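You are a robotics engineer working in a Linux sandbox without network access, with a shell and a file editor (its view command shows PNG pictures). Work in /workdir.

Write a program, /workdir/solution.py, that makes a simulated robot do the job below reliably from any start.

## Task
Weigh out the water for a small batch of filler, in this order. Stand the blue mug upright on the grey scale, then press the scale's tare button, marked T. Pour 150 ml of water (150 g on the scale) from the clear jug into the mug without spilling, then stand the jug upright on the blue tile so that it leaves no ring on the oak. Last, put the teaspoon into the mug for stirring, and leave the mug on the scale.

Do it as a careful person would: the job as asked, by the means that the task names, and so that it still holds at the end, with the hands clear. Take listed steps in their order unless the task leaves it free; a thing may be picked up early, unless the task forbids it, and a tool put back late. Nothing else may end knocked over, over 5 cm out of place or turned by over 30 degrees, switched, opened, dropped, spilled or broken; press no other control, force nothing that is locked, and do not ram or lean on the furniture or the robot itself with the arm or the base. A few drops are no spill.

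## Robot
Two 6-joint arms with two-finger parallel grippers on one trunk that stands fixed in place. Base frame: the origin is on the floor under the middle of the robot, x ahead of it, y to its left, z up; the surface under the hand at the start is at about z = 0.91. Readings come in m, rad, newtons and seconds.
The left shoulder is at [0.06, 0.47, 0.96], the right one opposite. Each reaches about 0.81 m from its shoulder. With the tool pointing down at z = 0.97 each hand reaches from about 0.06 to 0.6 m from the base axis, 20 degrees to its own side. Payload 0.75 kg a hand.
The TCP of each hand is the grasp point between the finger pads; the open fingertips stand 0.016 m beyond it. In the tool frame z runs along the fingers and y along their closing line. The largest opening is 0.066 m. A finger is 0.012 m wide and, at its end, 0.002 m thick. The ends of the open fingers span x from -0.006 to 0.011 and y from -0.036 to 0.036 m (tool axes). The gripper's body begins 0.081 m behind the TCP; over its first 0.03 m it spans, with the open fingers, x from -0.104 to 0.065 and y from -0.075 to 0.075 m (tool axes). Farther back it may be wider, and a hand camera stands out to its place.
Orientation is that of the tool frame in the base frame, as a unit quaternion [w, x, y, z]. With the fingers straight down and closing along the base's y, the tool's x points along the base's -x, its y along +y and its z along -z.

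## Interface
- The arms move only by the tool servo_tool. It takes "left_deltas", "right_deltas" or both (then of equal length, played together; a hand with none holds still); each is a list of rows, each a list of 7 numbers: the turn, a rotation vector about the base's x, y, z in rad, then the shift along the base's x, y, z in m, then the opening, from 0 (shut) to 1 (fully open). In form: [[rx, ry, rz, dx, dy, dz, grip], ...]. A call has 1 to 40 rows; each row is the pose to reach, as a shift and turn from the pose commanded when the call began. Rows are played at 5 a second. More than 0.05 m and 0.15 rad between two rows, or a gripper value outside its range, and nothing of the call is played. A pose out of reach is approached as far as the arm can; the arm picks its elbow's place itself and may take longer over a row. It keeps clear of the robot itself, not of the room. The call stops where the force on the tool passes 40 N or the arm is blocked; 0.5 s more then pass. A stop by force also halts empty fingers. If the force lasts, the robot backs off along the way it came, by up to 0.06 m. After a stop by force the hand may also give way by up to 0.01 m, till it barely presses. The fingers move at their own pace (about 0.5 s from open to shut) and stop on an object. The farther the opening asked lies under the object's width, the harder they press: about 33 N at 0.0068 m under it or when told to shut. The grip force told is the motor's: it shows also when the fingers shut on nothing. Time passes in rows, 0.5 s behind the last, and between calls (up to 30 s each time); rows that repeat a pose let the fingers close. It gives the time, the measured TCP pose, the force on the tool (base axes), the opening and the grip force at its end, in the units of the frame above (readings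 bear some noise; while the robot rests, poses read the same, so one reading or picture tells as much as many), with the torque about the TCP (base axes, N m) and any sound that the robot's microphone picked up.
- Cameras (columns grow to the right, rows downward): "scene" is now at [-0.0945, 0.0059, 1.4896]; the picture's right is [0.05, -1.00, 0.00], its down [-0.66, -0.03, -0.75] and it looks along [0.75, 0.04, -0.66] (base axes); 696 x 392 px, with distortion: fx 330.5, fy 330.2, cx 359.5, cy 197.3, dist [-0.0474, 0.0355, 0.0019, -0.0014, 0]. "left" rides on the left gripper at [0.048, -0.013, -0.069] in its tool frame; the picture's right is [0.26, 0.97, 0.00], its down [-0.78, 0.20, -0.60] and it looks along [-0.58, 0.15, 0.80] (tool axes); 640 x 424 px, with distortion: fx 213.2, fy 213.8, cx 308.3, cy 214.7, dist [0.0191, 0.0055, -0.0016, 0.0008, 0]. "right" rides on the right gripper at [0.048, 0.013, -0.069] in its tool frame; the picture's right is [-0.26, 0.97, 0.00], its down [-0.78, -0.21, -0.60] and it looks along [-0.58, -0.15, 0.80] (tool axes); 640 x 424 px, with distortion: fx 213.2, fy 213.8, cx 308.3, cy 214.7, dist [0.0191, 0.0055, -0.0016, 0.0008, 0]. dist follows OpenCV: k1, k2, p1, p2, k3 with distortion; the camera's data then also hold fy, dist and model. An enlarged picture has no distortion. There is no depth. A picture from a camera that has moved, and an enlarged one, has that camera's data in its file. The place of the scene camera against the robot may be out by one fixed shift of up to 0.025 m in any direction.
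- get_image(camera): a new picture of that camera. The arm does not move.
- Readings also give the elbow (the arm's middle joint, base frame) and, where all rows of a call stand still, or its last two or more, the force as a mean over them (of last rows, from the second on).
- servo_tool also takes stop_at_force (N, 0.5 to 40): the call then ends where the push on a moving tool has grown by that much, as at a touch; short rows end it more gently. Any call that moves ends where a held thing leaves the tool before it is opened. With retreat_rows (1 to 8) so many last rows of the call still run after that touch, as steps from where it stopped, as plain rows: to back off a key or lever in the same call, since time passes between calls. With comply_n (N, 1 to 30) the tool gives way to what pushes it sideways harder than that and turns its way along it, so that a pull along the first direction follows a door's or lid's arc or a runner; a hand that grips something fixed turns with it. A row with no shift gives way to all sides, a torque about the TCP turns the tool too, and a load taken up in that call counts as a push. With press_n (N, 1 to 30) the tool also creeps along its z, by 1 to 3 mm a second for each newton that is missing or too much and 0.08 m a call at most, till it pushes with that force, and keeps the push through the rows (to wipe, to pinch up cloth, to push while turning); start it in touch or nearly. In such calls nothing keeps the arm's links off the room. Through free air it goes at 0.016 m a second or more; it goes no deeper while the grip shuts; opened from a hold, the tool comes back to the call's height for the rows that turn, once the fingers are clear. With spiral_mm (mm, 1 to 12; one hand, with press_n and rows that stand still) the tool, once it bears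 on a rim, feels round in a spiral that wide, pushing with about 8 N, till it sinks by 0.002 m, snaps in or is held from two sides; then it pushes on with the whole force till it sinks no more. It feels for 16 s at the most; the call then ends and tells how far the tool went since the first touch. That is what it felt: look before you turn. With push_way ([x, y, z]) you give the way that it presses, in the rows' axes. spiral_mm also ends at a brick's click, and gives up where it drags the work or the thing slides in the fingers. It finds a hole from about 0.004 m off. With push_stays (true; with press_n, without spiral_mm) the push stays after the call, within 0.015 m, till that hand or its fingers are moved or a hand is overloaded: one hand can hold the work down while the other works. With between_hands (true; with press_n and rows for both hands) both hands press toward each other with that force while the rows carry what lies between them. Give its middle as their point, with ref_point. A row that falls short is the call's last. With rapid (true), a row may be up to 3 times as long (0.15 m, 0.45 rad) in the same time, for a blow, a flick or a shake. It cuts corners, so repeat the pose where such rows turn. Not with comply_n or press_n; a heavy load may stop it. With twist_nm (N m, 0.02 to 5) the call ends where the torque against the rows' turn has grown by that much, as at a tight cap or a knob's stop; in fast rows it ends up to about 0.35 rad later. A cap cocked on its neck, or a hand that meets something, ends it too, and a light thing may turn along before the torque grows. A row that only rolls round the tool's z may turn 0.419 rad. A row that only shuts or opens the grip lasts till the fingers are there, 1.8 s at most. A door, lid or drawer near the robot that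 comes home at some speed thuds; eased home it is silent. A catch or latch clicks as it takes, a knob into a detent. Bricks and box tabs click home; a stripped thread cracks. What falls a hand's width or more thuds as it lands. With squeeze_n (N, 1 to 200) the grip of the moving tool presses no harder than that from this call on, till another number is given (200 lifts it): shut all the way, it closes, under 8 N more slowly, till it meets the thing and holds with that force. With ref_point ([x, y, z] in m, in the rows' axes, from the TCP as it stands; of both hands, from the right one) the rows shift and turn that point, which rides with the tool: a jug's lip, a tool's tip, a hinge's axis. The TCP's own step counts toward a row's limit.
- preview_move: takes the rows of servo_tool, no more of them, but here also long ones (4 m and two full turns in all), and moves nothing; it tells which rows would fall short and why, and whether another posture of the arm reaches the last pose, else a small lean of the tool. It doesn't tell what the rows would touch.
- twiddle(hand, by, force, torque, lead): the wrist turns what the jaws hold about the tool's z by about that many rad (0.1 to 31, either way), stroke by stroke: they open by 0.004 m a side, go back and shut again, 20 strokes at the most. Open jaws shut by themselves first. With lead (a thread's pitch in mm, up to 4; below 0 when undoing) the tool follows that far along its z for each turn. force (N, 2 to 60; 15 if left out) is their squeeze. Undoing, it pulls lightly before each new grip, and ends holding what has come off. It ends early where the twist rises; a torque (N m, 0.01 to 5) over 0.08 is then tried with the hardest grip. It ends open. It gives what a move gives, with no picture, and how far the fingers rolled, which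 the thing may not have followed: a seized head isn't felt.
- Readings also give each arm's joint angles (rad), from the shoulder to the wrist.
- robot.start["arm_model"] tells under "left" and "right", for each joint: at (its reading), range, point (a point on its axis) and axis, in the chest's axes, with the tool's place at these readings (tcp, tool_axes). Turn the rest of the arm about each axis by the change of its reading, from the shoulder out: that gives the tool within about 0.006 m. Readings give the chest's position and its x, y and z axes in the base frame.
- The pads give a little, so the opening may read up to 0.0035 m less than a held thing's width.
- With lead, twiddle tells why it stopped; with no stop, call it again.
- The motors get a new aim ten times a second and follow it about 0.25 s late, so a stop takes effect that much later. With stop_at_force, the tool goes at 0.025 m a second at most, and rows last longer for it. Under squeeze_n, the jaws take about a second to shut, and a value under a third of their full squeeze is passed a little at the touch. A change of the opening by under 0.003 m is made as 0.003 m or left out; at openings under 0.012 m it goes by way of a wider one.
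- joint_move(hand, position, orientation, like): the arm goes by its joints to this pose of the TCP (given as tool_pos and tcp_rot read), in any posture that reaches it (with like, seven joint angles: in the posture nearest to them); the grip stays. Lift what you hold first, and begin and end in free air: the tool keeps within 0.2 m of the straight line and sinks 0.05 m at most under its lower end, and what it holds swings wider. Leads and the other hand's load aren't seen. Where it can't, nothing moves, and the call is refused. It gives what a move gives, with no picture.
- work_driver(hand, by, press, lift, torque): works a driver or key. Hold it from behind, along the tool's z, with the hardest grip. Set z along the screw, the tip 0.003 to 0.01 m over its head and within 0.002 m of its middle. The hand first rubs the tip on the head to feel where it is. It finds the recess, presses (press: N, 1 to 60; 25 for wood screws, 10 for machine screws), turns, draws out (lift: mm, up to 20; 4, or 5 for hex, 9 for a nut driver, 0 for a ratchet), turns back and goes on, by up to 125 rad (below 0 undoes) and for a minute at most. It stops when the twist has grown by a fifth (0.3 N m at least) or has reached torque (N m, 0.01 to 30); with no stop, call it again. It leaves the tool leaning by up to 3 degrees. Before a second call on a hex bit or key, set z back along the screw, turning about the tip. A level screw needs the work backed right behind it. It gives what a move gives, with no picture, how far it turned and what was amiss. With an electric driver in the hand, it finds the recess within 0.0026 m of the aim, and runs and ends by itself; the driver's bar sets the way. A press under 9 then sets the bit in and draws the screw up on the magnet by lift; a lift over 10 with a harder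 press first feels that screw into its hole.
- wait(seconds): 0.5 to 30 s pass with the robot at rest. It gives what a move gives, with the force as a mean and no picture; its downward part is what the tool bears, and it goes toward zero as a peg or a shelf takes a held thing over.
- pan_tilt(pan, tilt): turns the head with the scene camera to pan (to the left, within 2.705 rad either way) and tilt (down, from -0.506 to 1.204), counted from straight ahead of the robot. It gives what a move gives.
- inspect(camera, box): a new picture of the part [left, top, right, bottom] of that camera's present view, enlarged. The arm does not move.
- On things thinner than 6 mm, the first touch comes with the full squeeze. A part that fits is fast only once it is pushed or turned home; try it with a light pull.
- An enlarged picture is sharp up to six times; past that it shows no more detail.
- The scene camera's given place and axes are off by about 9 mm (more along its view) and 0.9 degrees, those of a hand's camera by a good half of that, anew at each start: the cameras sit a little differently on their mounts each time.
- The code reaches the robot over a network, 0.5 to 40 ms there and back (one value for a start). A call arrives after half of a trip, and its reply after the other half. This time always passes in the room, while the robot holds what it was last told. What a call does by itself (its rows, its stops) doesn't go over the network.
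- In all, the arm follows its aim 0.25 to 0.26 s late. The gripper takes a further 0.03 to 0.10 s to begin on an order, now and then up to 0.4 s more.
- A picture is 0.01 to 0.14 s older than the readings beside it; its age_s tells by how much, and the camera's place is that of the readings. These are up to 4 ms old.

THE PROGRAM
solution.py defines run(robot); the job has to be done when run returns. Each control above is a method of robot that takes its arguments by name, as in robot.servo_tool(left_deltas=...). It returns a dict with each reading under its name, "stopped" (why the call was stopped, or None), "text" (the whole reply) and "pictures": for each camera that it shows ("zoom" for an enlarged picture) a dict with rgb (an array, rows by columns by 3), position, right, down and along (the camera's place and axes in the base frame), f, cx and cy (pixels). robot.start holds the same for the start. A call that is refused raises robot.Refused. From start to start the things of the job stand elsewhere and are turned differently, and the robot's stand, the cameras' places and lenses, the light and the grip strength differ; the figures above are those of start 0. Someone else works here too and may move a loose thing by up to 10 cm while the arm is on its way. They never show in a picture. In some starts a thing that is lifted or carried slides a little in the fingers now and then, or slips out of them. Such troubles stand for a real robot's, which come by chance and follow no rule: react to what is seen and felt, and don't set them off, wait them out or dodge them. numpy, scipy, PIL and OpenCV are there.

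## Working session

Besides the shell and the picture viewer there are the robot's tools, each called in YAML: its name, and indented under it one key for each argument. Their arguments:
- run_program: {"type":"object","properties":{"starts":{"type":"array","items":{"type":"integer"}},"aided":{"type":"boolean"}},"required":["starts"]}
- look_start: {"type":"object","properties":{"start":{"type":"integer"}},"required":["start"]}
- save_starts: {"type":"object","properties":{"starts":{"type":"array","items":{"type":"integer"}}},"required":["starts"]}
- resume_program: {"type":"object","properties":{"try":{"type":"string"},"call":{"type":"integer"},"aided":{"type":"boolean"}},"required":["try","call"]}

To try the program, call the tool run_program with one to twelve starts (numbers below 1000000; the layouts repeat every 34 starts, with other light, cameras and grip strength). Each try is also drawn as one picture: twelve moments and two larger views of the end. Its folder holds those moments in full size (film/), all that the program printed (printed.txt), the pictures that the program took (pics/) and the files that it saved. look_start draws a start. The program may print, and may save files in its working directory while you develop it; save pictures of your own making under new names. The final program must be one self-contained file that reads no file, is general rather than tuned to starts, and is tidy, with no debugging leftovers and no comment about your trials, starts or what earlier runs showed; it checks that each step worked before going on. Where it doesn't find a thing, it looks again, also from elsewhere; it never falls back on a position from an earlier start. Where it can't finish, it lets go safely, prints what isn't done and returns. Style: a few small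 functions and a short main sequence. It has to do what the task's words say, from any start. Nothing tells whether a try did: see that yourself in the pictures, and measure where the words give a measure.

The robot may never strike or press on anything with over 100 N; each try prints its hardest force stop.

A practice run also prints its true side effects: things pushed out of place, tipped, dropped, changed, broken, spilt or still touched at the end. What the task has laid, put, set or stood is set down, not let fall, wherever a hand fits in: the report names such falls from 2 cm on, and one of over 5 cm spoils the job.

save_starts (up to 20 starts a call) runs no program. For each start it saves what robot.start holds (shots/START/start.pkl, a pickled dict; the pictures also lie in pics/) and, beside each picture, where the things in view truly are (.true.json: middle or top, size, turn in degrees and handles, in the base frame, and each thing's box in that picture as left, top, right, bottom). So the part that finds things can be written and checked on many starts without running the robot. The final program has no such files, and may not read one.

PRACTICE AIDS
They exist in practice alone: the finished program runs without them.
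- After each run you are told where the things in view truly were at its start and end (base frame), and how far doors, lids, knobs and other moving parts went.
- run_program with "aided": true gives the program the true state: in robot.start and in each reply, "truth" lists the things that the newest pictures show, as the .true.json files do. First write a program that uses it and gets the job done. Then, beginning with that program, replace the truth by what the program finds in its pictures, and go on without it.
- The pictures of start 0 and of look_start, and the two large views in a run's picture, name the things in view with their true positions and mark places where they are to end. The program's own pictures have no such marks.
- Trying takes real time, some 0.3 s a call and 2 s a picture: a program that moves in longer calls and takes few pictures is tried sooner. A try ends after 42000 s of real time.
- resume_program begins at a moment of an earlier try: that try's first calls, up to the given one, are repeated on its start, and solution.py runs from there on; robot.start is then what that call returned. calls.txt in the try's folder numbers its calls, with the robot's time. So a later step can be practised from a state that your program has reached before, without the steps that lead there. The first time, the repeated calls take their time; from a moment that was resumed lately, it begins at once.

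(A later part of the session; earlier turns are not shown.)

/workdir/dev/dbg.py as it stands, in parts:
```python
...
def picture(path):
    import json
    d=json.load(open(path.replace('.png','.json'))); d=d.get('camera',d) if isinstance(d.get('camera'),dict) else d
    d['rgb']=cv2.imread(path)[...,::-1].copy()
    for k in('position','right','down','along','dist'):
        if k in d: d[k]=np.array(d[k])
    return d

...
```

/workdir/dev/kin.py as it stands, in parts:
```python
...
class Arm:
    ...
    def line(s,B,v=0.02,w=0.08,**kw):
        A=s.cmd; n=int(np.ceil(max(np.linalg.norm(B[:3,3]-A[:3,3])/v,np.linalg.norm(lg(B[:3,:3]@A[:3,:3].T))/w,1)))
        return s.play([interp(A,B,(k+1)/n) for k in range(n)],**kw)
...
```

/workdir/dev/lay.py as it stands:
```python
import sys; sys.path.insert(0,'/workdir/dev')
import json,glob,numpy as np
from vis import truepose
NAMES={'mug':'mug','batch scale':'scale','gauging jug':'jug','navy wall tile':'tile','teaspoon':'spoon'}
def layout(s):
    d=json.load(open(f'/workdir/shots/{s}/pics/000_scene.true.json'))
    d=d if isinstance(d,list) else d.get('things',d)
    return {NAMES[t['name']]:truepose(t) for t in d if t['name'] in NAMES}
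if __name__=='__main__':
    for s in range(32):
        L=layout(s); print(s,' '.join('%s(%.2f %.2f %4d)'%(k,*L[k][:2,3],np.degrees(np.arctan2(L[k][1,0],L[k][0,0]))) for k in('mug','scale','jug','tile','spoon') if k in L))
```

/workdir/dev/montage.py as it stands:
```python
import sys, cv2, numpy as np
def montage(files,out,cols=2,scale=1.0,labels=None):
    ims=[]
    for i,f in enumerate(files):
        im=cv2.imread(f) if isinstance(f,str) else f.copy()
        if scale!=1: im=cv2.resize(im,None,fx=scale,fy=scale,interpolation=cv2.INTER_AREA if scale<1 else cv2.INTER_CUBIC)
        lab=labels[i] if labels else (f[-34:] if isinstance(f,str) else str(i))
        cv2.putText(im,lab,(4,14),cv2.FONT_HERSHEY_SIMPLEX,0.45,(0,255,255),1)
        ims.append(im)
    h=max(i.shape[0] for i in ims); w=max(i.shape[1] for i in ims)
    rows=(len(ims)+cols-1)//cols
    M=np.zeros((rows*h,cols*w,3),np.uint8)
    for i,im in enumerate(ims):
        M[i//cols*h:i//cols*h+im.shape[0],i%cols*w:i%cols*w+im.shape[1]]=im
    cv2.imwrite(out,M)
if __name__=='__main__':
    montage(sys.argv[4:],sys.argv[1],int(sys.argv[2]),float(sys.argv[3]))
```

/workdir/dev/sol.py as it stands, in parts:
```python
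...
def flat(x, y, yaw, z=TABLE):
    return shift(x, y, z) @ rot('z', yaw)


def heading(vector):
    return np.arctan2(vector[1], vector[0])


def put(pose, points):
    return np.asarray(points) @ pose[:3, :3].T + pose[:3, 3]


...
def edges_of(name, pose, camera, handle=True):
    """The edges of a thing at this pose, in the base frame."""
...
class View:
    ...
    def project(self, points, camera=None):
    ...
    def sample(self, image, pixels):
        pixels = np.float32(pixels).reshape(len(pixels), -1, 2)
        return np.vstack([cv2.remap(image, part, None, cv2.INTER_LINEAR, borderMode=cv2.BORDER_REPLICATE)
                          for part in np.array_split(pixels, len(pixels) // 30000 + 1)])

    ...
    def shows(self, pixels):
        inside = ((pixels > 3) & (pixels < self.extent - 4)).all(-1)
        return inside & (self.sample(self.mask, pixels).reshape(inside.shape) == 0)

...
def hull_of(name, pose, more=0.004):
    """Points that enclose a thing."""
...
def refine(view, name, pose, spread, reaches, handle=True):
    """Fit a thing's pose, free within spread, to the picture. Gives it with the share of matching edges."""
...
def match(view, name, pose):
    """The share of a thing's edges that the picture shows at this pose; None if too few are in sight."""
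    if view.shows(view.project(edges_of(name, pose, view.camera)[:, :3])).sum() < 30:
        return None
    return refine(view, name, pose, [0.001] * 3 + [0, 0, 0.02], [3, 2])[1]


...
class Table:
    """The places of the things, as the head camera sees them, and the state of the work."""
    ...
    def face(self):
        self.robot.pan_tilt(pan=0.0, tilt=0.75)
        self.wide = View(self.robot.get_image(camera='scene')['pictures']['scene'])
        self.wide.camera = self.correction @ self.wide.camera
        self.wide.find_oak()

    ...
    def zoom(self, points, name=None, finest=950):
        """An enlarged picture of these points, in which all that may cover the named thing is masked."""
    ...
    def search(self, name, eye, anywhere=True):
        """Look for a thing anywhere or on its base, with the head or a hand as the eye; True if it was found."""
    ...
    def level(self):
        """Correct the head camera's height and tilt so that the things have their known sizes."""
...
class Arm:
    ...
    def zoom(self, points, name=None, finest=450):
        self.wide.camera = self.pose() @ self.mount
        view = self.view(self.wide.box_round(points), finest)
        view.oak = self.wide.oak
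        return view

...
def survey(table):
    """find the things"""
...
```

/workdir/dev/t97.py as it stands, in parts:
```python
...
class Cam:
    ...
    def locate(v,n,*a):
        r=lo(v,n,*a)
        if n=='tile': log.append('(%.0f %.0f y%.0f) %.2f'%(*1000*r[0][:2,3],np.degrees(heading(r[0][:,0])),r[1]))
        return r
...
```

View /workdir/dev/m1.png

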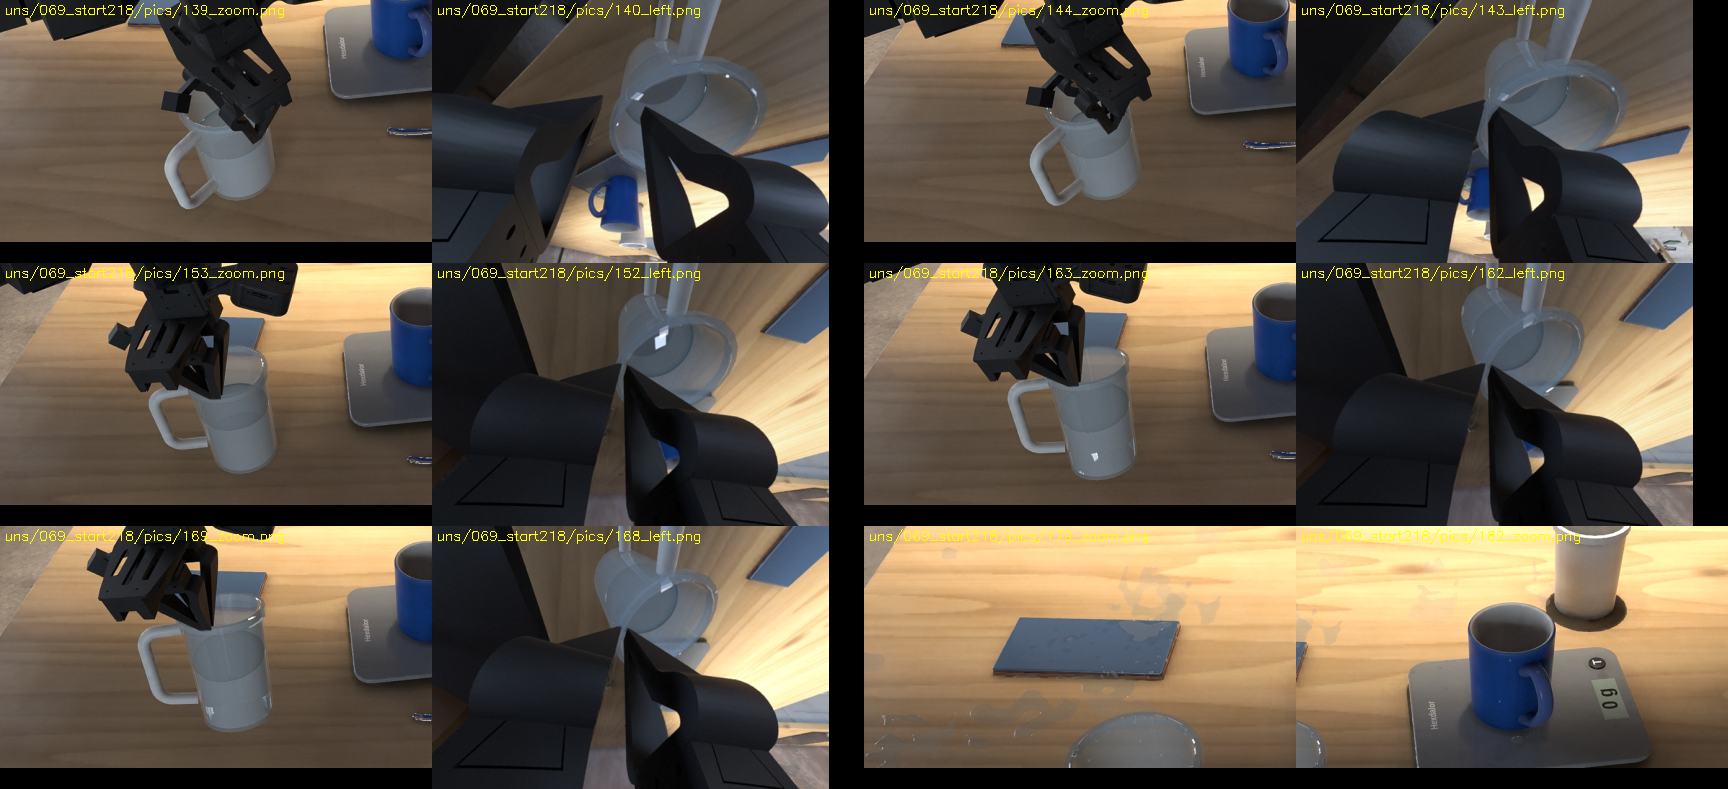

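```bash
cd /workdir; cat runs/069_start223/printed.txt; ls runs/069_start223/pics | grep png | tr '\n' ' '; echo; cat runs/069_start226/printed.txt; ls runs/069_start226/pics | grep png | tail -90 | tr '\n' ' '; cat dev/t97.py; cat dev/test_full.py
```

```text
Trying to pour the water: the handle of the jug points elsewhere.
Trying to pour the water: the handle of the jug points elsewhere.
Trying to pour the water: the handle of the jug points elsewhere.
Trying to pour the water: the handle of the jug points elsewhere.
Trying to pour the water: the handle of the jug points elsewhere.
Trying to pour the water: the handle of the jug points elsewhere.
Trying to pour the water: the handle of the jug points elsewhere.
Trying to pour the water: the handle of the jug points elsewhere.
Not done: pour the water; stand the jug on the tile; put the teaspoon into the mug
000_left.png 000_right.png 000_scene.png 005_scene.png 006_zoom.png 007_zoom.png 008_zoom.png 009_zoom.png 010_zoom.png 011_zoom.png 012_zoom.png 013_zoom.png 014_zoom.png 015_zoom.png 016_zoom.png 017_zoom.png 020_left.png 022_left.png 027_right.png 029_right.png 032_zoom.png 033_zoom.png 034_zoom.png 037_zoom.png 038_right.png 042_zoom.png 043_right.png 046_zoom.png 047_right.png 051_right.png 052_zoom.png 064_zoom.png 065_right.png 066_right.png 067_zoom.png 085_zoom.png 086_zoom.png 087_zoom.png 088_zoom.png 089_zoom.png 093_zoom.png 094_right.png 101_zoom.png 102_right.png 117_zoom.png 118_zoom.png 119_zoom.png 122_zoom.png 123_left.png 130_zoom.png 131_zoom.png 132_zoom.png 133_zoom.png 134_zoom.png 135_zoom.png 136_zoom.png 137_zoom.png 138_zoom.png 141_zoom.png 142_left.png 149_zoom.png 150_zoom.png 151_zoom.png 152_zoom.png 153_zoom.png 154_zoom.png 155_zoom.png 156_zoom.png 160_zoom.png 161_left.png 168_zoom.png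 169_zoom.png 170_zoom.png 171_zoom.png 172_zoom.png 173_zoom.png 174_zoom.png 175_zoom.png 176_zoom.png 177_zoom.png 180_zoom.png 181_left.png 188_zoom.png 189_zoom.png 190_zoom.png 191_zoom.png 192_zoom.png 193_zoom.png 194_zoom.png 195_zoom.png 199_zoom.png 200_left.png 207_zoom.png 208_zoom.png 209_zoom.png 210_zoom.png 211_zoom.png 212_zoom.png 213_zoom.png 214_zoom.png 215_zoom.png 218_zoom.png 219_left.png 225_zoom.png 226_zoom.png 227_zoom.png 228_zoom.png 229_zoom.png 230_zoom.png 231_zoom.png 232_zoom.png 233_zoom.png 236_zoom.png 237_left.png 244_zoom.png 245_zoom.png 246_zoom.png 247_zoom.png 248_zoom.png 249_zoom.png 250_zoom.png 251_zoom.png 252_zoom.png 256_zoom.png 257_left.png 
Trying to put the teaspoon into the mug: the spoon is not in the mug.
Trying to put the teaspoon into the mug: there is no way to take the spoon.
Trying to put the teaspoon into the mug: there is no way to take the spoon.
Trying to put the teaspoon into the mug: there is no way to take the spoon.
Trying to put the teaspoon into the mug: there is no way to take the spoon.
Trying to put the teaspoon into the mug: there is no way to take the spoon.
Trying to put the teaspoon into the mug: there is no way to take the spoon.
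Trying to put the teaspoon into the mug: there is no way to take the spoon.
Not done: put the teaspoon into the mug
196_zoom.png 198_zoom.png 200_zoom.png 202_zoom.png 204_zoom.png 206_zoom.png 208_zoom.png 210_zoom.png 212_zoom.png 214_zoom.png 218_zoom.png 226_zoom.png 243_zoom.png 244_left.png 245_left.png 246_zoom.png 258_zoom.png 262_zoom.png 263_zoom.png 264_zoom.png 268_zoom.png 269_right.png 271_zoom.png 272_right.png 282_zoom.png 283_right.png 293_zoom.png 294_right.png 305_zoom.png 306_zoom.png 307_zoom.png 308_zoom.png 309_zoom.png 310_zoom.png 313_zoom.png 314_zoom.png 315_zoom.png 316_zoom.png 317_zoom.png 318_zoom.png 319_zoom.png 320_zoom.png 323_zoom.png 324_zoom.png 325_zoom.png 326_zoom.png 327_zoom.png 328_zoom.png 329_zoom.png 330_zoom.png 334_zoom.png 335_zoom.png 336_zoom.png 337_zoom.png 338_zoom.png 339_zoom.png 340_zoom.png 341_zoom.png 344_zoom.png 345_zoom.png 346_zoom.png 347_zoom.png 348_zoom.png 349_zoom.png 350_zoom.png 351_zoom.png 355_zoom.png 356_zoom.png 357_zoom.png 358_zoom.png 359_zoom.png 360_zoom.png 361_zoom.png 362_zoom.png 365_zoom.png 366_zoom.png 367_zoom.png 368_zoom.png 369_zoom.png 370_zoom.png 371_zoom.png 372_zoom.png 376_zoom.png 377_zoom.png 378_zoom.png 379_zoom.png 380_zoom.png 381_zoom.png 382_zoom.png 383_zoom.png """tile search on recorded surveys; zooms are re-rendered from the sharpest recorded zooms"""
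import sys,glob,re,pickle,json,os; sys.path.insert(0,'/workdir/dev')
import sol; from sol import *; import dbg
from lay import layout
class Cam:
    def __init__(s,d):
        ps=sorted(glob.glob(d+'/pics/*.png'),key=lambda p:int(os.path.basename(p).split('_')[0])); ps=[p for p in ps if not os.path.basename(p).startswith('000')]
        k=next((i for i,p in enumerate(ps) if 'left' in p or 'right' in p),len(ps)); ps=ps[:k]
        s.wide=dbg.picture(next(p for p in ps if 'scene' in p)); s.z=sorted([dbg.picture(p) for p in ps if 'zoom' in p],key=lambda p:p['f']); s.start={}
    def pan_tilt(s,**k): pass
    def get_image(s,camera): return dict(pictures=dict(scene=s.wide))
    def inspect(s,camera,box):
        W=View(s.wide); K=np.array([[W.focal[0],0,W.centre[0]],[0,W.focal[1],W.centre[1]],[0,0,1]]); h,w=s.wide['rgb'].shape[:2]
        c=cv2.undistortPoints(np.float32([[[(box[0]+box[2])/2,(box[1]+box[3])/2]]]),K,np.array(W.lens,float))[0,0]
        f=W.focal[0]*w/(box[2]-box[0]); P=dict(s.z[0],f=f,cx=w/2-c[0]*f,cy=h/2-c[1]*f); P.pop('fy',None)
        for k in('right','down','along'): P[k]=s.wide[k]
        u,v=np.meshgrid(np.arange(w),np.arange(h)); rays=np.dstack([(u-P['cx'])/f,(v-P['cy'])/f,np.ones((h,w))]); pts=put(W.camera,rays); out=None
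        parts=[]; s.V=getattr(s,'V',None) or [View(p) for p in [s.wide]+s.z]; out=None
        for p,V in zip([s.wide]+s.z,s.V):
            px=V.project(pts[h//8:-h//8:12,w//8:-w//8:12]); ok=((px>1)&(px<V.extent-2)).all(-1)
            if ok.any(): parts.append((min(ok.mean(),0.97)*min(p['f']/f,1)**0.3 if p is not s.wide else -1,p,V))
        q,p,_=max(parts,key=lambda e:e[0]-0.1*abs(np.log(e[1]['f']/f)))
        if q>0.93 and abs(np.log(p['f']/f))<0.2: return dict(pictures=dict(zoom=p))
        for _,p,V in sorted(parts,key=lambda e:-e[0]):
            px=V.project(pts); ok=((px>1)&(px<V.extent-2)).all(-1); im=cv2.remap(p['rgb'],np.float32(px),None,cv2.INTER_CUBIC,borderMode=cv2.BORDER_REPLICATE)
            if out is None: out,have=im,ok
            else:
                both=ok&have; gain=(out[both].mean(0)+1)/(im[both].mean(0)+1) if both.sum()>500 else 1
                out=np.where((ok&~have)[...,None],np.clip(im*gain,0,255).astype('uint8'),out); have=have|ok
            if have.mean()>0.97: break
        return dict(pictures=dict(zoom=dict(P,rgb=out)))
def one(d):
    s=int(d.split('start')[1]); L=layout(s%34)
    try: t=Table(Cam(d)); t.face()
    except Exception as e: return
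    if abs(t.wide.camera[1,2])>0.04: return
    log=[]; sc,lo=sol.scan,sol.locate
    def scan(v,n,sp):
        r=sc(v,n,sp)
        if n=='tile': log.append('scan '+' '.join('%.2f'%x[0] for x in r))
        return r
    def locate(v,n,*a):
        r=lo(v,n,*a)
        if n=='tile': log.append('(%.0f %.0f y%.0f) %.2f'%(*1000*r[0][:2,3],np.degrees(heading(r[0][:,0])),r[1]))
        return r
    sol.scan,sol.locate=scan,locate
    try:
        for n in('scale','mug','jug','tile'):
            t.search(n,t)
            if n=='scale': t.level()
    finally: sol.scan,sol.locate=sc,lo
    T=t.things
    if not all(n in T for n in('scale','mug','jug','tile')): return d[5:],999,0,list(T),log
    A=np.array([T[n][:2,3] for n in('scale','mug','jug')]); B=np.array([L[n][:2,3] for n in('scale','mug','jug')])
    a,b=A-A.mean(0),B-B.mean(0); th=np.arctan2((a[:,0]*b[:,1]-a[:,1]*b[:,0]).sum(),(a*b).sum()); P=shift(*B.mean(0))@rot('z',th)@shift(*-A.mean(0))@T['tile']
    return d[5:],round(1000*size((P-L['tile'])[:2,3])),round((np.degrees(heading(P[:,0])-heading(L['tile'][:,0]))+90)%180-90),log
if __name__=='__main__':
    from multiprocessing import Pool
    ds={int(d.split('start')[1]):d for d in sorted(glob.glob('runs/0[2-9]*_start*')) if glob.glob(d+'/pics/00[1-9]_scene.png')}
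    sel=[d for s,d in sorted(ds.items(),key=lambda e:(e[0]%34,e[0])) if s%34<32 and eval(sys.argv[1])]
    R=[r for r in Pool(2).map(one,sel,1) if r]
    for r in R:
        if len(sys.argv)>2 or r[1]>7 or abs(r[2])>3: print(*r)
    print(len(R),'median',np.median([r[1] for r in R]),'bad',sum(r[1]>15 for r in R))
import sys; sys.path.insert(0,'/workdir/dev')
import dbg, sol
def run(robot): sol.run(dbg.instrument(robot,'truth' in robot.start))
```

```bash
cd /workdir; P=runs/069_start223/pics; python dev/montage.py dev/m1.png 4 0.62 $P/117_zoom.png $P/118_zoom.png $P/122_zoom.png $P/123_left.png $P/132_zoom.png $P/133_zoom.png $P/141_zoom.png $P/142_left.png; P=runs/069_start226/pics; python dev/montage.py dev/m2.png 3 0.8 $P/305_zoom.png $P/306_zoom.png $P/307_zoom.png $P/308_zoom.png $P/309_zoom.png $P/310_zoom.png
```

```text
(no output)
```

View /workdir/dev/m1.png

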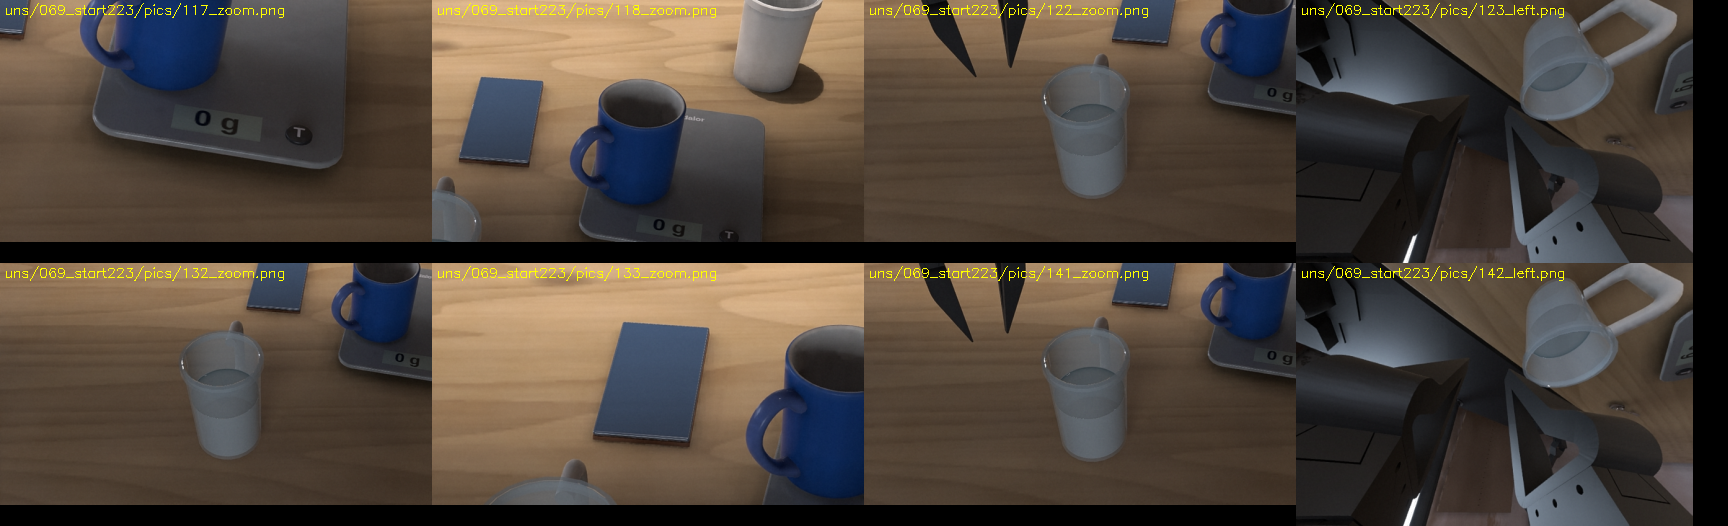

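View /workdir/dev/m2.png

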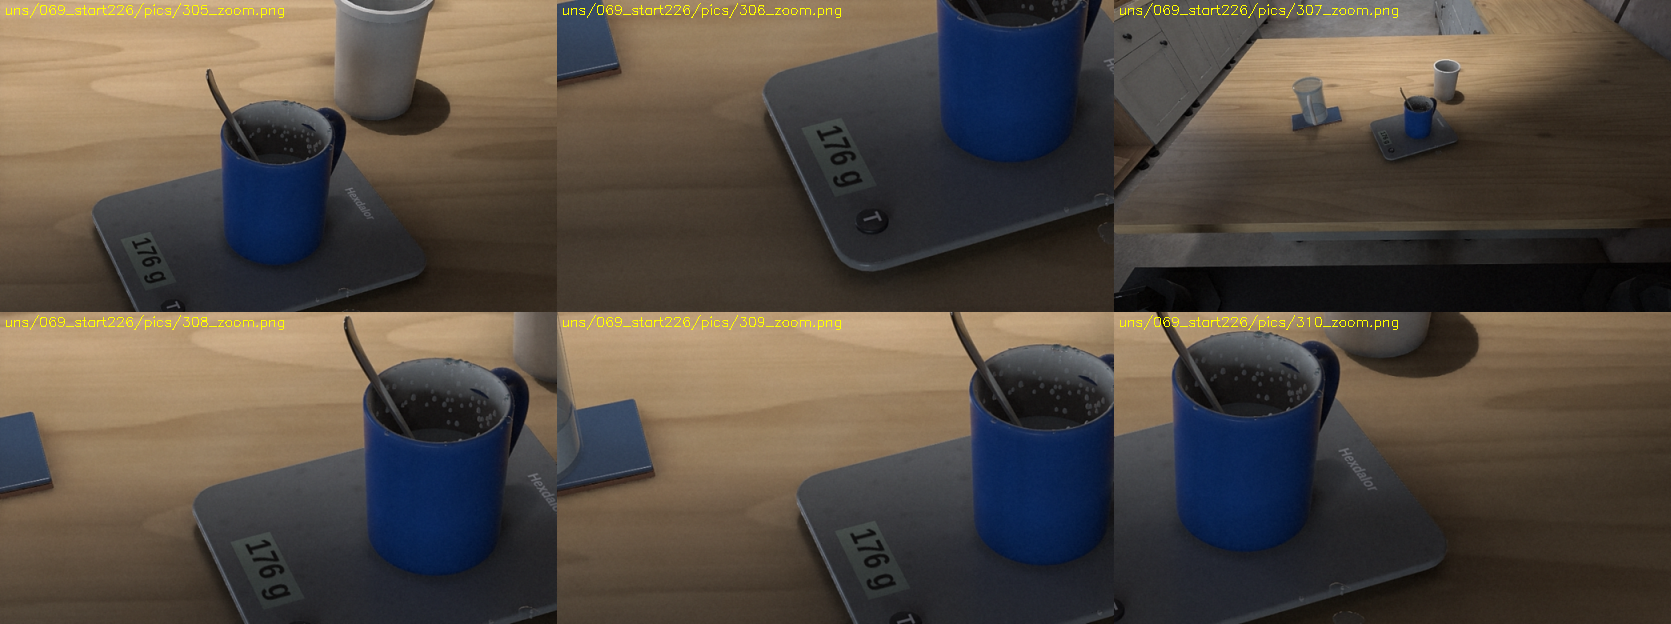

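```bash
cd /workdir; cat > dev/t111.py <<'EOF'
import sys; sys.path.insert(0,'/workdir/dev')
from t97 import *
def table_of(d):
    t=Table(Cam(d)); t.face(); survey(t); return t
def viewof(t,p,name):
    class R:
        def inspect(s,**k): return dict(pictures=dict(zoom=dbg.picture(p)))
    r=t.robot; t.robot=R(); v=t.zoom(hull_of(name,t.things.get(name,t.things['scale']),0.05),name); t.robot=r; return v
def show(p): return '(%.0f %.0f y%.0f)'%(*1000*p[:2,3],np.degrees(heading(p[:,0])))
if __name__=='__main__':
    d='runs/069_start223'; t=table_of(d); L=layout(223%34)
    print({n:show(p) for n,p in t.things.items()}, show(L['jug']))
    del t.things['mug']
    good=flat(*t.things['jug'][:2,3],heading(L['jug'][:,0]))
    for k in (119,132,134,135,136,137,138,151,155,156):
        v=viewof(t,f'{d}/pics/{k}_zoom.png','jug')
        if match(v,'jug',good) is None: continue
        pose,share=refine(v,'jug',good,[0.004,0.004,0,0,0,0.04],[5,3,2,2]); e,b=locate(v,'jug',pose)
        print(k,show(pose),'%.2f'%share,show(e),'%.2f'%b)
EOF
OMP_NUM_THREADS=1 python dev/t111.py; cat parts/p2.py
```

```text
{'scale': '(562 -173 y-104)', 'mug': '(482 -439 y117)', 'jug': '(375 60 y42)', 'tile': '(668 5 y-8)', 'cup': '(754 -305 y161)', 'spoon': '(357 -359 y101)'} (354 68 y-9)
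119 (375 60 y-7) 0.40 (375 60 y42) 0.40
132 (375 60 y-7) 0.46 (375 60 y41) 0.40
136 (377 60 y-7) 0.38 (378 60 y7) 0.40
137 (377 60 y-8) 0.56 (378 60 y10) 0.50
138 (375 60 y-7) 0.40 (375 60 y42) 0.40
151 (378 61 y-9) 0.54 (378 62 y63) 0.60
155 (377 60 y-7) 0.36 (378 61 y7) 0.40
156 (375 60 y-7) 0.43 (375 60 y42) 0.43
# --------------------------------------------------------------------------------------- shapes
# An edge is a row of point and tangent. Which edges show depends on the eye's place.

HANDLE = dict(
    mug=through([[0.042, 0, 0.076], [0.054, 0, 0.08], [0.066, 0, 0.074], [0.0725, 0, 0.058],
                 [0.069, 0, 0.04], [0.059, 0, 0.026], [0.043, 0, 0.016]], 0.006),
    jug=through([[0.043, 0, 0.104], [0.069, 0, 0.103], [0.079, 0, 0.092], [0.0775, 0, 0.04],
                 [0.068, 0, 0.028], [0.04, 0, 0.025]], 0.006))
WALL = dict(mug=(0.039, 0.039), jug=(0.0343, 0.0388), cup=(0.0345, 0.04))
SPOON_BOWL = arc(1, 0, 25) * [0.0225, 0.0145, 0] + [0.048, 0, 0.009]
SPOON_SIDE = through([[-0.068, 0.004, 0.001], [-0.05, 0.0045, 0.001], [-0.03, 0.004, 0.003],
                      [0.0, 0.0026, 0.009], [0.02, 0.002, 0.012]], 0.006)
SPOON_END = arc(0.004, 0.001, 7, 1.9, 4.4) - [0.066, 0, 0]
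SCALE_TOP = outline(0.17, 0.22, 0.02, 0.0175, 0.009)
SCALE_FACE = [outline(0.06, 0.024, 0.0005, 0, 0.004) + DISPLAY, arc(0.009, -0.0015, 13) + BUTTON]
TILE_TOP = outline(0.15, 0.075, 0.0005, 0.008, 0.008)


def curves(*lines):
    return np.vstack([np.c_[line, np.gradient(line, axis=0)] for line in lines])


def carried(pose, edges):
    return np.c_[put(pose, edges[:, :3]), edges[:, 3:] @ pose[:3, :3].T]


def plate_edges(top, low, eye):
    edges = curves(top)
    facing = (eye[0] - edges[:, 0]) * edges[:, 4] > (eye[1] - edges[:, 1]) * edges[:, 3]
    edges[facing, 2] = low
    return edges


def wall_edges(name, eye):
    (foot, top), height, front = WALL[name], HEIGHT[name], heading(eye)
    half = np.arccos(np.clip((foot + (top - foot) * eye[2] / height) / size(eye[:2]), 0.01, 0.9))
    low, high = arc(foot, 0, 2, front - half, front + half), arc(top, height, 2, front - half, front + half)
    sides = np.linspace(low, high, 16)[1:-1]
    return curves(sides[:, 0], sides[:, 1],
                  arc(RADIUS[name] - 0.0007, height - 0.0007, 20, front + 1.6, front + 4.68),
                  arc(RADIUS[name] - 0.0018, height, 14 if name == 'mug' else 6, front - 1.3, front + 1.3),
                  arc(foot - 0.0008 * (name == 'mug'), 0.0015, 14, front - half + 0.2, front + half - 0.2))


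def handle_edges(name, eye):
    middle = HANDLE[name]
    across = np.cross(np.gradient(middle, axis=0), eye - middle)
    across *= np.array([0.005, 0.007, 0.005]) / size(across)[:, None]
    edges = curves(middle + across, middle - across)
    if name == 'mug':
        edges[hidden_by('mug', np.eye(4), edges[:, :3], eye), 2] = 10
    return edges


def hidden_by(name, pose, points, eye, more=0.0):
    """Which points a vessel hides from the eye."""
    points, eye = put(inv(pose), points), put(inv(pose), eye)
    rays = (eye - points) / size((eye - points)[:, :2])[:, None]
    nearest = -(points * rays)[:, :2].sum(1)
    chord = nearest ** 2 - size(points[:, :2]) ** 2 + (RADIUS[name] + more) ** 2
    entry = nearest - np.sqrt(np.abs(chord))
    return (chord > 0) & (nearest > 0) & (points[:, 2] + entry * rays[:, 2] < HEIGHT[name] + more)


def edges_of(name, pose, camera, handle=True):
    """The edges of a thing at this pose, in the base frame."""
    eye = put(inv(pose), camera[:3, 3])
    if name == 'scale':
        edges = np.vstack([plate_edges(SCALE_TOP, 0.011, eye), curves(*SCALE_FACE)])
    elif name == 'tile':
        edges = plate_edges(TILE_TOP, 0.005, eye)
    elif name == 'spoon':
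        edges = curves(SPOON_BOWL, SPOON_SIDE, SPOON_SIDE * [1, -1, 1], SPOON_END)
    elif handle and name in HANDLE:
        edges = np.vstack([wall_edges(name, eye), handle_edges(name, eye)])
    else:
        edges = wall_edges(name, eye)
    return carried(pose, edges)


def patch_of(name):
    """Points on a thing and points just beside it; a vessel is taken to face the camera with its x."""
    if name in RADIUS:
        foot, top = WALL[name]
        wall = [arc(foot + (top - foot) * k, HEIGHT[name] * k, 5, -1.1, 1.1) for k in (0.1, 0.35, 0.6, 0.85)]
        beside = [grid([0], [-top - 0.01, top + 0.01], HEIGHT[name] * np.array([0.3, 0.55, 0.8])),
                  arc(foot + 0.012, 0, 6, -1.3, 1.3), arc(top + 0.012, HEIGHT[name], 6, 1.9, 4.4)]
        return np.vstack(wall), np.vstack(beside)
    if name == 'spoon':
        bowl, stem = SPOON_BOWL[:-1:2] - [0.048, 0, 0], SPOON_SIDE[::2] * [1, 0, 1] - [0.048, 0, 0]
        return (np.vstack([bowl * [0.75, 0.7, 1], stem]),
                np.vstack([bowl[[0, 1, 2, 3, 4, 8, 9, 10, 11]] * [1.4, 1.7, 1], stem + [0, 0.014, 0],
                           stem - [0, 0.014, 0]]))
    length, width = (0.17, 0.22) if name == 'scale' else (0.15, 0.075)
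    inner, outer = (outline(length + more, width + more, 0.02, HEIGHT[name] / 2, 0.025) for more in (-0.025, 0.025))
    return np.vstack([inner, inner[::3] * [0.5, 0.4, 1]]), outer


# ------------------------------------------------------------------------------------- pictures

class View:
    """A picture with its camera. The mask marks what is hidden in it."""

    def __init__(self, picture, finest=1e4):
        scale = min(1.0, finest / picture['f'])
        self.rgb = cv2.resize(picture['rgb'], None, fx=scale, fy=scale, interpolation=cv2.INTER_AREA)
        self.focal = np.array([picture['f'], picture.get('fy', picture['f'])]) * scale
        self.centre = (np.array([picture['cx'], picture['cy']]) + 0.5) * scale - 0.5
        self.lens = picture.get('dist', np.zeros(5))
        self.camera = shift(*picture['position'])
        axes = np.c_[picture['right'], picture['down'], picture['along']]
        self.camera[:3, :3] = Rotation.from_matrix(axes).as_matrix()
        log = cv2.GaussianBlur(np.log(self.rgb.astype(np.float32) + 8), (0, 0), 0.8)
        self.colour = log @ np.float32([[0.33, -1.6, -1.2], [0.34, 0, 2.4], [0.33, 1.6, -1.2]])
        self.extent = np.array(self.rgb.shape[1::-1])
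        self.mask, self.oak = np.zeros(self.rgb.shape[:2], np.uint8), 0.0

    def project(self, points, camera=None):
        camera = self.camera if camera is None else camera
        local = (np.asarray(points) - camera[:3, 3]) @ camera[:3, :3]
        x, y = (local[..., k] / np.maximum(local[..., 2], 1e-3) for k in (0, 1))
        k1, k2, p1, p2, _ = self.lens
        r = np.minimum(x * x + y * y, 6)
        bulge = 1 + k1 * r + k2 * r * r
        pixels = np.stack([x * bulge + 2 * p1 * x * y + p2 * (r + 2 * x * x),
                           y * bulge + 2 * p2 * x * y + p1 * (r + 2 * y * y)], -1)
        return np.clip(pixels * self.focal + self.centre, -5000, 5000)

    def box_round(self, points):
        pixels = self.project(points)
        half = self.extent / 2 * np.clip((np.ptp(pixels, axis=0) / self.extent).max(), 1 / 6, 1)
        middle = np.clip((pixels.min(0) + pixels.max(0)) / 2, half, self.extent - half)
        return [int(k) for k in (*(middle - half), *(middle + half))]

    def sample(self, image, pixels):
        pixels = np.float32(pixels).reshape(len(pixels), -1, 2)
        return np.vstack([cv2.remap(image, part, None, cv2.INTER_LINEAR, borderMode=cv2.BORDER_REPLICATE)
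                          for part in np.array_split(pixels, len(pixels) // 30000 + 1)])

    def find_oak(self):
        """Note how blue the bare table looks."""
        pixels = self.project(grid(np.arange(0.3, 0.7, 0.01), np.arange(-0.4, 0.4, 0.01), [TABLE]))
        seen = self.sample(self.colour, pixels)[self.shows(pixels), 0, 1]
        self.oak = np.median(seen) if len(seen) else 0.0

    def shows(self, pixels):
        inside = ((pixels > 3) & (pixels < self.extent - 4)).all(-1)
        return inside & (self.sample(self.mask, pixels).reshape(inside.shape) == 0)

    def hide(self, points):
        cv2.fillConvexPoly(self.mask, cv2.convexHull(np.int32(self.project(points))), 1)

    def hide_balls(self, balls):
        depths = put(inv(self.camera), balls[:, :3])[:, 2]
        for pixel, radius, depth in zip(self.project(balls[:, :3]), balls[:, 3], depths):
            if depth > 0.1:
                cv2.circle(self.mask, pixel.astype(int).tolist(), int(self.focal[0] * (radius + 0.003) / depth), 1, -1)

    def trace(self, edges, camera=None):
        """Where the edges lie in the picture, and their normals there."""
        pixels = self.project(edges[..., :3], camera)
        along = self.project(edges[..., :3] + 0.01 * edges[..., 3:], camera) - pixels
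        return pixels, along[..., ::-1] * [1, -1] / (size(along)[..., None] + 1e-12)

    def agreement(self, pixels, normals, blur=1.0, unseen=0.0):
        """For each of several guesses, how well the picture's edges run with the guessed ones."""
        smooth = cv2.GaussianBlur(self.colour, (0, 0), blur) * blur
        dx, dy = (self.sample(cv2.Sobel(smooth, -1, *way) / 8, pixels) for way in ((1, 0), (0, 1)))
        nx, ny = normals[..., :1], normals[..., 1:]
        across, along = size(dx * nx + dy * ny), size(dx * ny - dy * nx)
        return np.where(self.shows(pixels), (across - along) / (across + along + 0.05), unseen).mean(1)

    def snap(self, pixels, normals, reach):
        """The strongest edge near each pixel, and how far it is to be trusted."""
        steps = np.arange(-reach - 1, reach + 1.01, 0.5)
        line = pixels[:, None] + steps[:, None] * normals[:, None]
        along = normals[:, None, ::-1] * [1, -1]
        profile = sum(self.sample(self.colour, line + k * along) for k in (-1.5, 0, 1.5)) / 3
        slope, steps = size(profile[:, 4:] - profile[:, :-4]), steps[2:-2]
        best = np.clip((slope * np.exp(-0.8 * (steps / reach) ** 2)).argmax(1), 1, len(steps) - 2)
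        before, peak, after = (slope[np.arange(len(best)), best + k] for k in (-1, 0, 1))
        offset = steps[best] + np.clip((after - before) / np.maximum(2 * peak - before - after, 1e-6), -2, 2) / 4
        return pixels + offset[:, None] * normals, self.shows(pixels) * np.minimum(peak / 0.12, 1)


def fit_edges(views, model, spread, reaches, start=None):
    """Fit x, known to lie near 0 within spread, so that model(x, i) = (camera, edges) matches view i.

    Gives x, the share of the visible edge points that match, their number, and the covariance of x.
    """
    spread = np.asarray(spread, float)
    x = np.zeros(len(spread)) if start is None else np.array(start, float)

    def traced(x):
        return [view.trace(*model(x, i)[::-1]) for i, view in enumerate(views)]

    for reach in reaches:
        traces = traced(x)
        normals = np.vstack([normal for _, normal in traces])
        snaps = [view.snap(*trace, reach) for view, trace in zip(views, traces)]
        found, trust = (np.concatenate(part) for part in zip(*snaps))

        def misfit(x):
            return ((np.vstack([pixels for pixels, _ in traced(x)]) - found) * normals).sum(1) * trust

        blur = np.concatenate([view.focal[0] * 0.0005 / size(edges[:, :3] - camera[:3, 3])
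                               for i, view in enumerate(views) for camera, edges in [model(x, i)]])
        miss, noise = misfit(x), np.hypot(max(0.35, reach / 5), blur)
        slopes = np.stack([(misfit(x + 1e-4 * step) - miss) / 1e-4 for step in np.diag(spread)], 1)
        slopes[np.abs(slopes).max(1) > 3000] = 0
        for _ in range(4):
            weight = 1 / (noise ** 2 + miss ** 2)
            normal = slopes.T @ (weight[:, None] * slopes) + np.eye(len(x))
            x = x - spread * np.linalg.solve(normal, slopes.T @ (weight * miss) + x / spread)
            miss = misfit(x)
    matches = np.sum((np.abs(miss) < np.hypot(0.7, blur) * trust) & (trust > 0.5))
    return x, matches / max(np.sum(trust > 0), 20), matches, np.linalg.inv(normal) * np.outer(spread, spread)
```

```bash
cd /workdir; cat > dev/t112.py <<'EOF'
import sys; sys.path.insert(0,'/workdir/dev')
from t111 import *
d='runs/069_start226'; t=table_of(d)
print({n:show(p) for n,p in t.things.items()})
del t.things['spoon']; t.wet=True
class R:
    def __init__(s,ks): s.ks=list(ks); s.last=None
    def inspect(s,**k):
        if s.ks: s.last=s.ks.pop(0)
        return dict(pictures=dict(zoom=dbg.picture(f'{d}/pics/{s.last}_zoom.png')))
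t.robot=R([307]); del t.things['mug']; del t.things['jug']
for n,ks in (('mug',[307,305]),('jug',[307,307])):
    t.robot=R(ks); print(n,t.search(n,t)); print(show(t.things[n]) if n in t.things else None)
lo=sol.locate; ims=[]
def locate2(v,n,*a):
    r=lo(v,n,*a); print(n,show(r[0]),r[1], v.shows(v.project(edges_of(n,r[0],v.camera)[:,:3])).sum())
    im=v.rgb[...,::-1].copy(); im[v.mask>0]//=2
    for p in v.project(edges_of(n,r[0],v.camera)[:,:3]): cv2.circle(im,(int(p[0]),int(p[1])),1,(0,0,255),-1)
    ims.append(im); return r
sol.locate=locate2
t.robot=R([307,308,309,310]); print(t.search('spoon',t,False))
from montage import montage
montage(ims,'dev/m1.png',3,1.5)
EOF
OMP_NUM_THREADS=1 python dev/t112.py; P=runs/069_start226/pics; python dev/montage.py dev/m2.png 4 0.6 $P/313_zoom.png $P/314_zoom.png $P/315_zoom.png $P/316_zoom.png $P/317_zoom.png $P/318_zoom.png $P/319_zoom.png $P/320_zoom.png
```

```text
{'scale': '(537 -45 y-160)', 'mug': '(598 -347 y-57)', 'jug': '(462 175 y143)', 'tile': '(620 256 y107)', 'cup': '(739 -162 y170)', 'spoon': '(355 -57 y82)'}
mug True
(536 -61 y-44)
jug True
(618 256 y-165)
spoon (648 56 y112) 0.09375 64
spoon (634 52 y-82) 0.06557377049180328 61
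spoon (614 -112 y21) 0.48148148148148145 28
True
```

View /workdir/dev/m1.png

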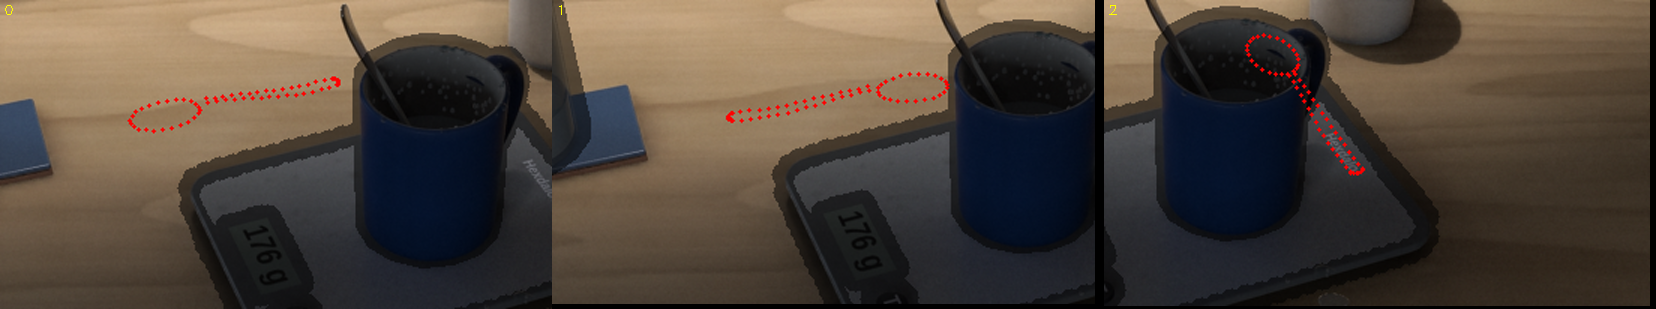

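View /workdir/dev/m2.png

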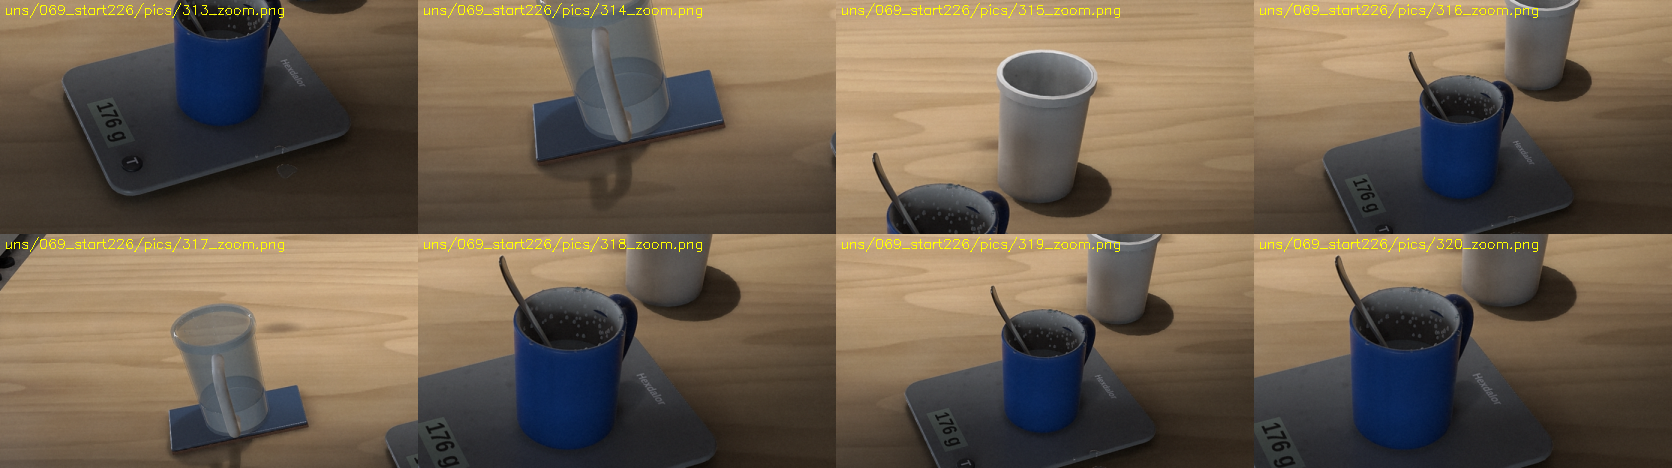

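```bash
cd /workdir; cat > dev/t113.py <<'EOF'
import sys; sys.path.insert(0,'/workdir/dev')
from t111 import *
from montage import montage
def one(d):
    t=Table(Cam(d)); t.face(); t.search('scale',t); t.level()
    v=t.views['scale']; 
    spots=np.dstack(np.meshgrid(np.arange(-90,90,1.)*0.001,np.arange(115,-115,-1.)*0.001,0.018))
    im=v.sample(v.rgb,v.project(put(t.things['scale'],spots)))[...,::-1].copy()
    im=np.clip(im*1.6,0,255).astype('uint8')
    for y in (70,80,90,100): cv2.line(im,(0,115-y),(8,115-y),(0,0,255),1)
    for x in (-30,-20,0,20,30): cv2.line(im,(90+x,0),(90+x,6),(0,0,255),1)
    return im
if __name__=='__main__':
    from multiprocessing import Pool
    ds=sorted(glob.glob('runs/069_start*'))+sorted(glob.glob('runs/066_start*'))
    montage(Pool(2).map(one,ds),'dev/m1.png',8,1.15,[d[-8:] for d in ds])
EOF
OMP_NUM_THREADS=1 python dev/t113.py
```

```text
(no output)
```

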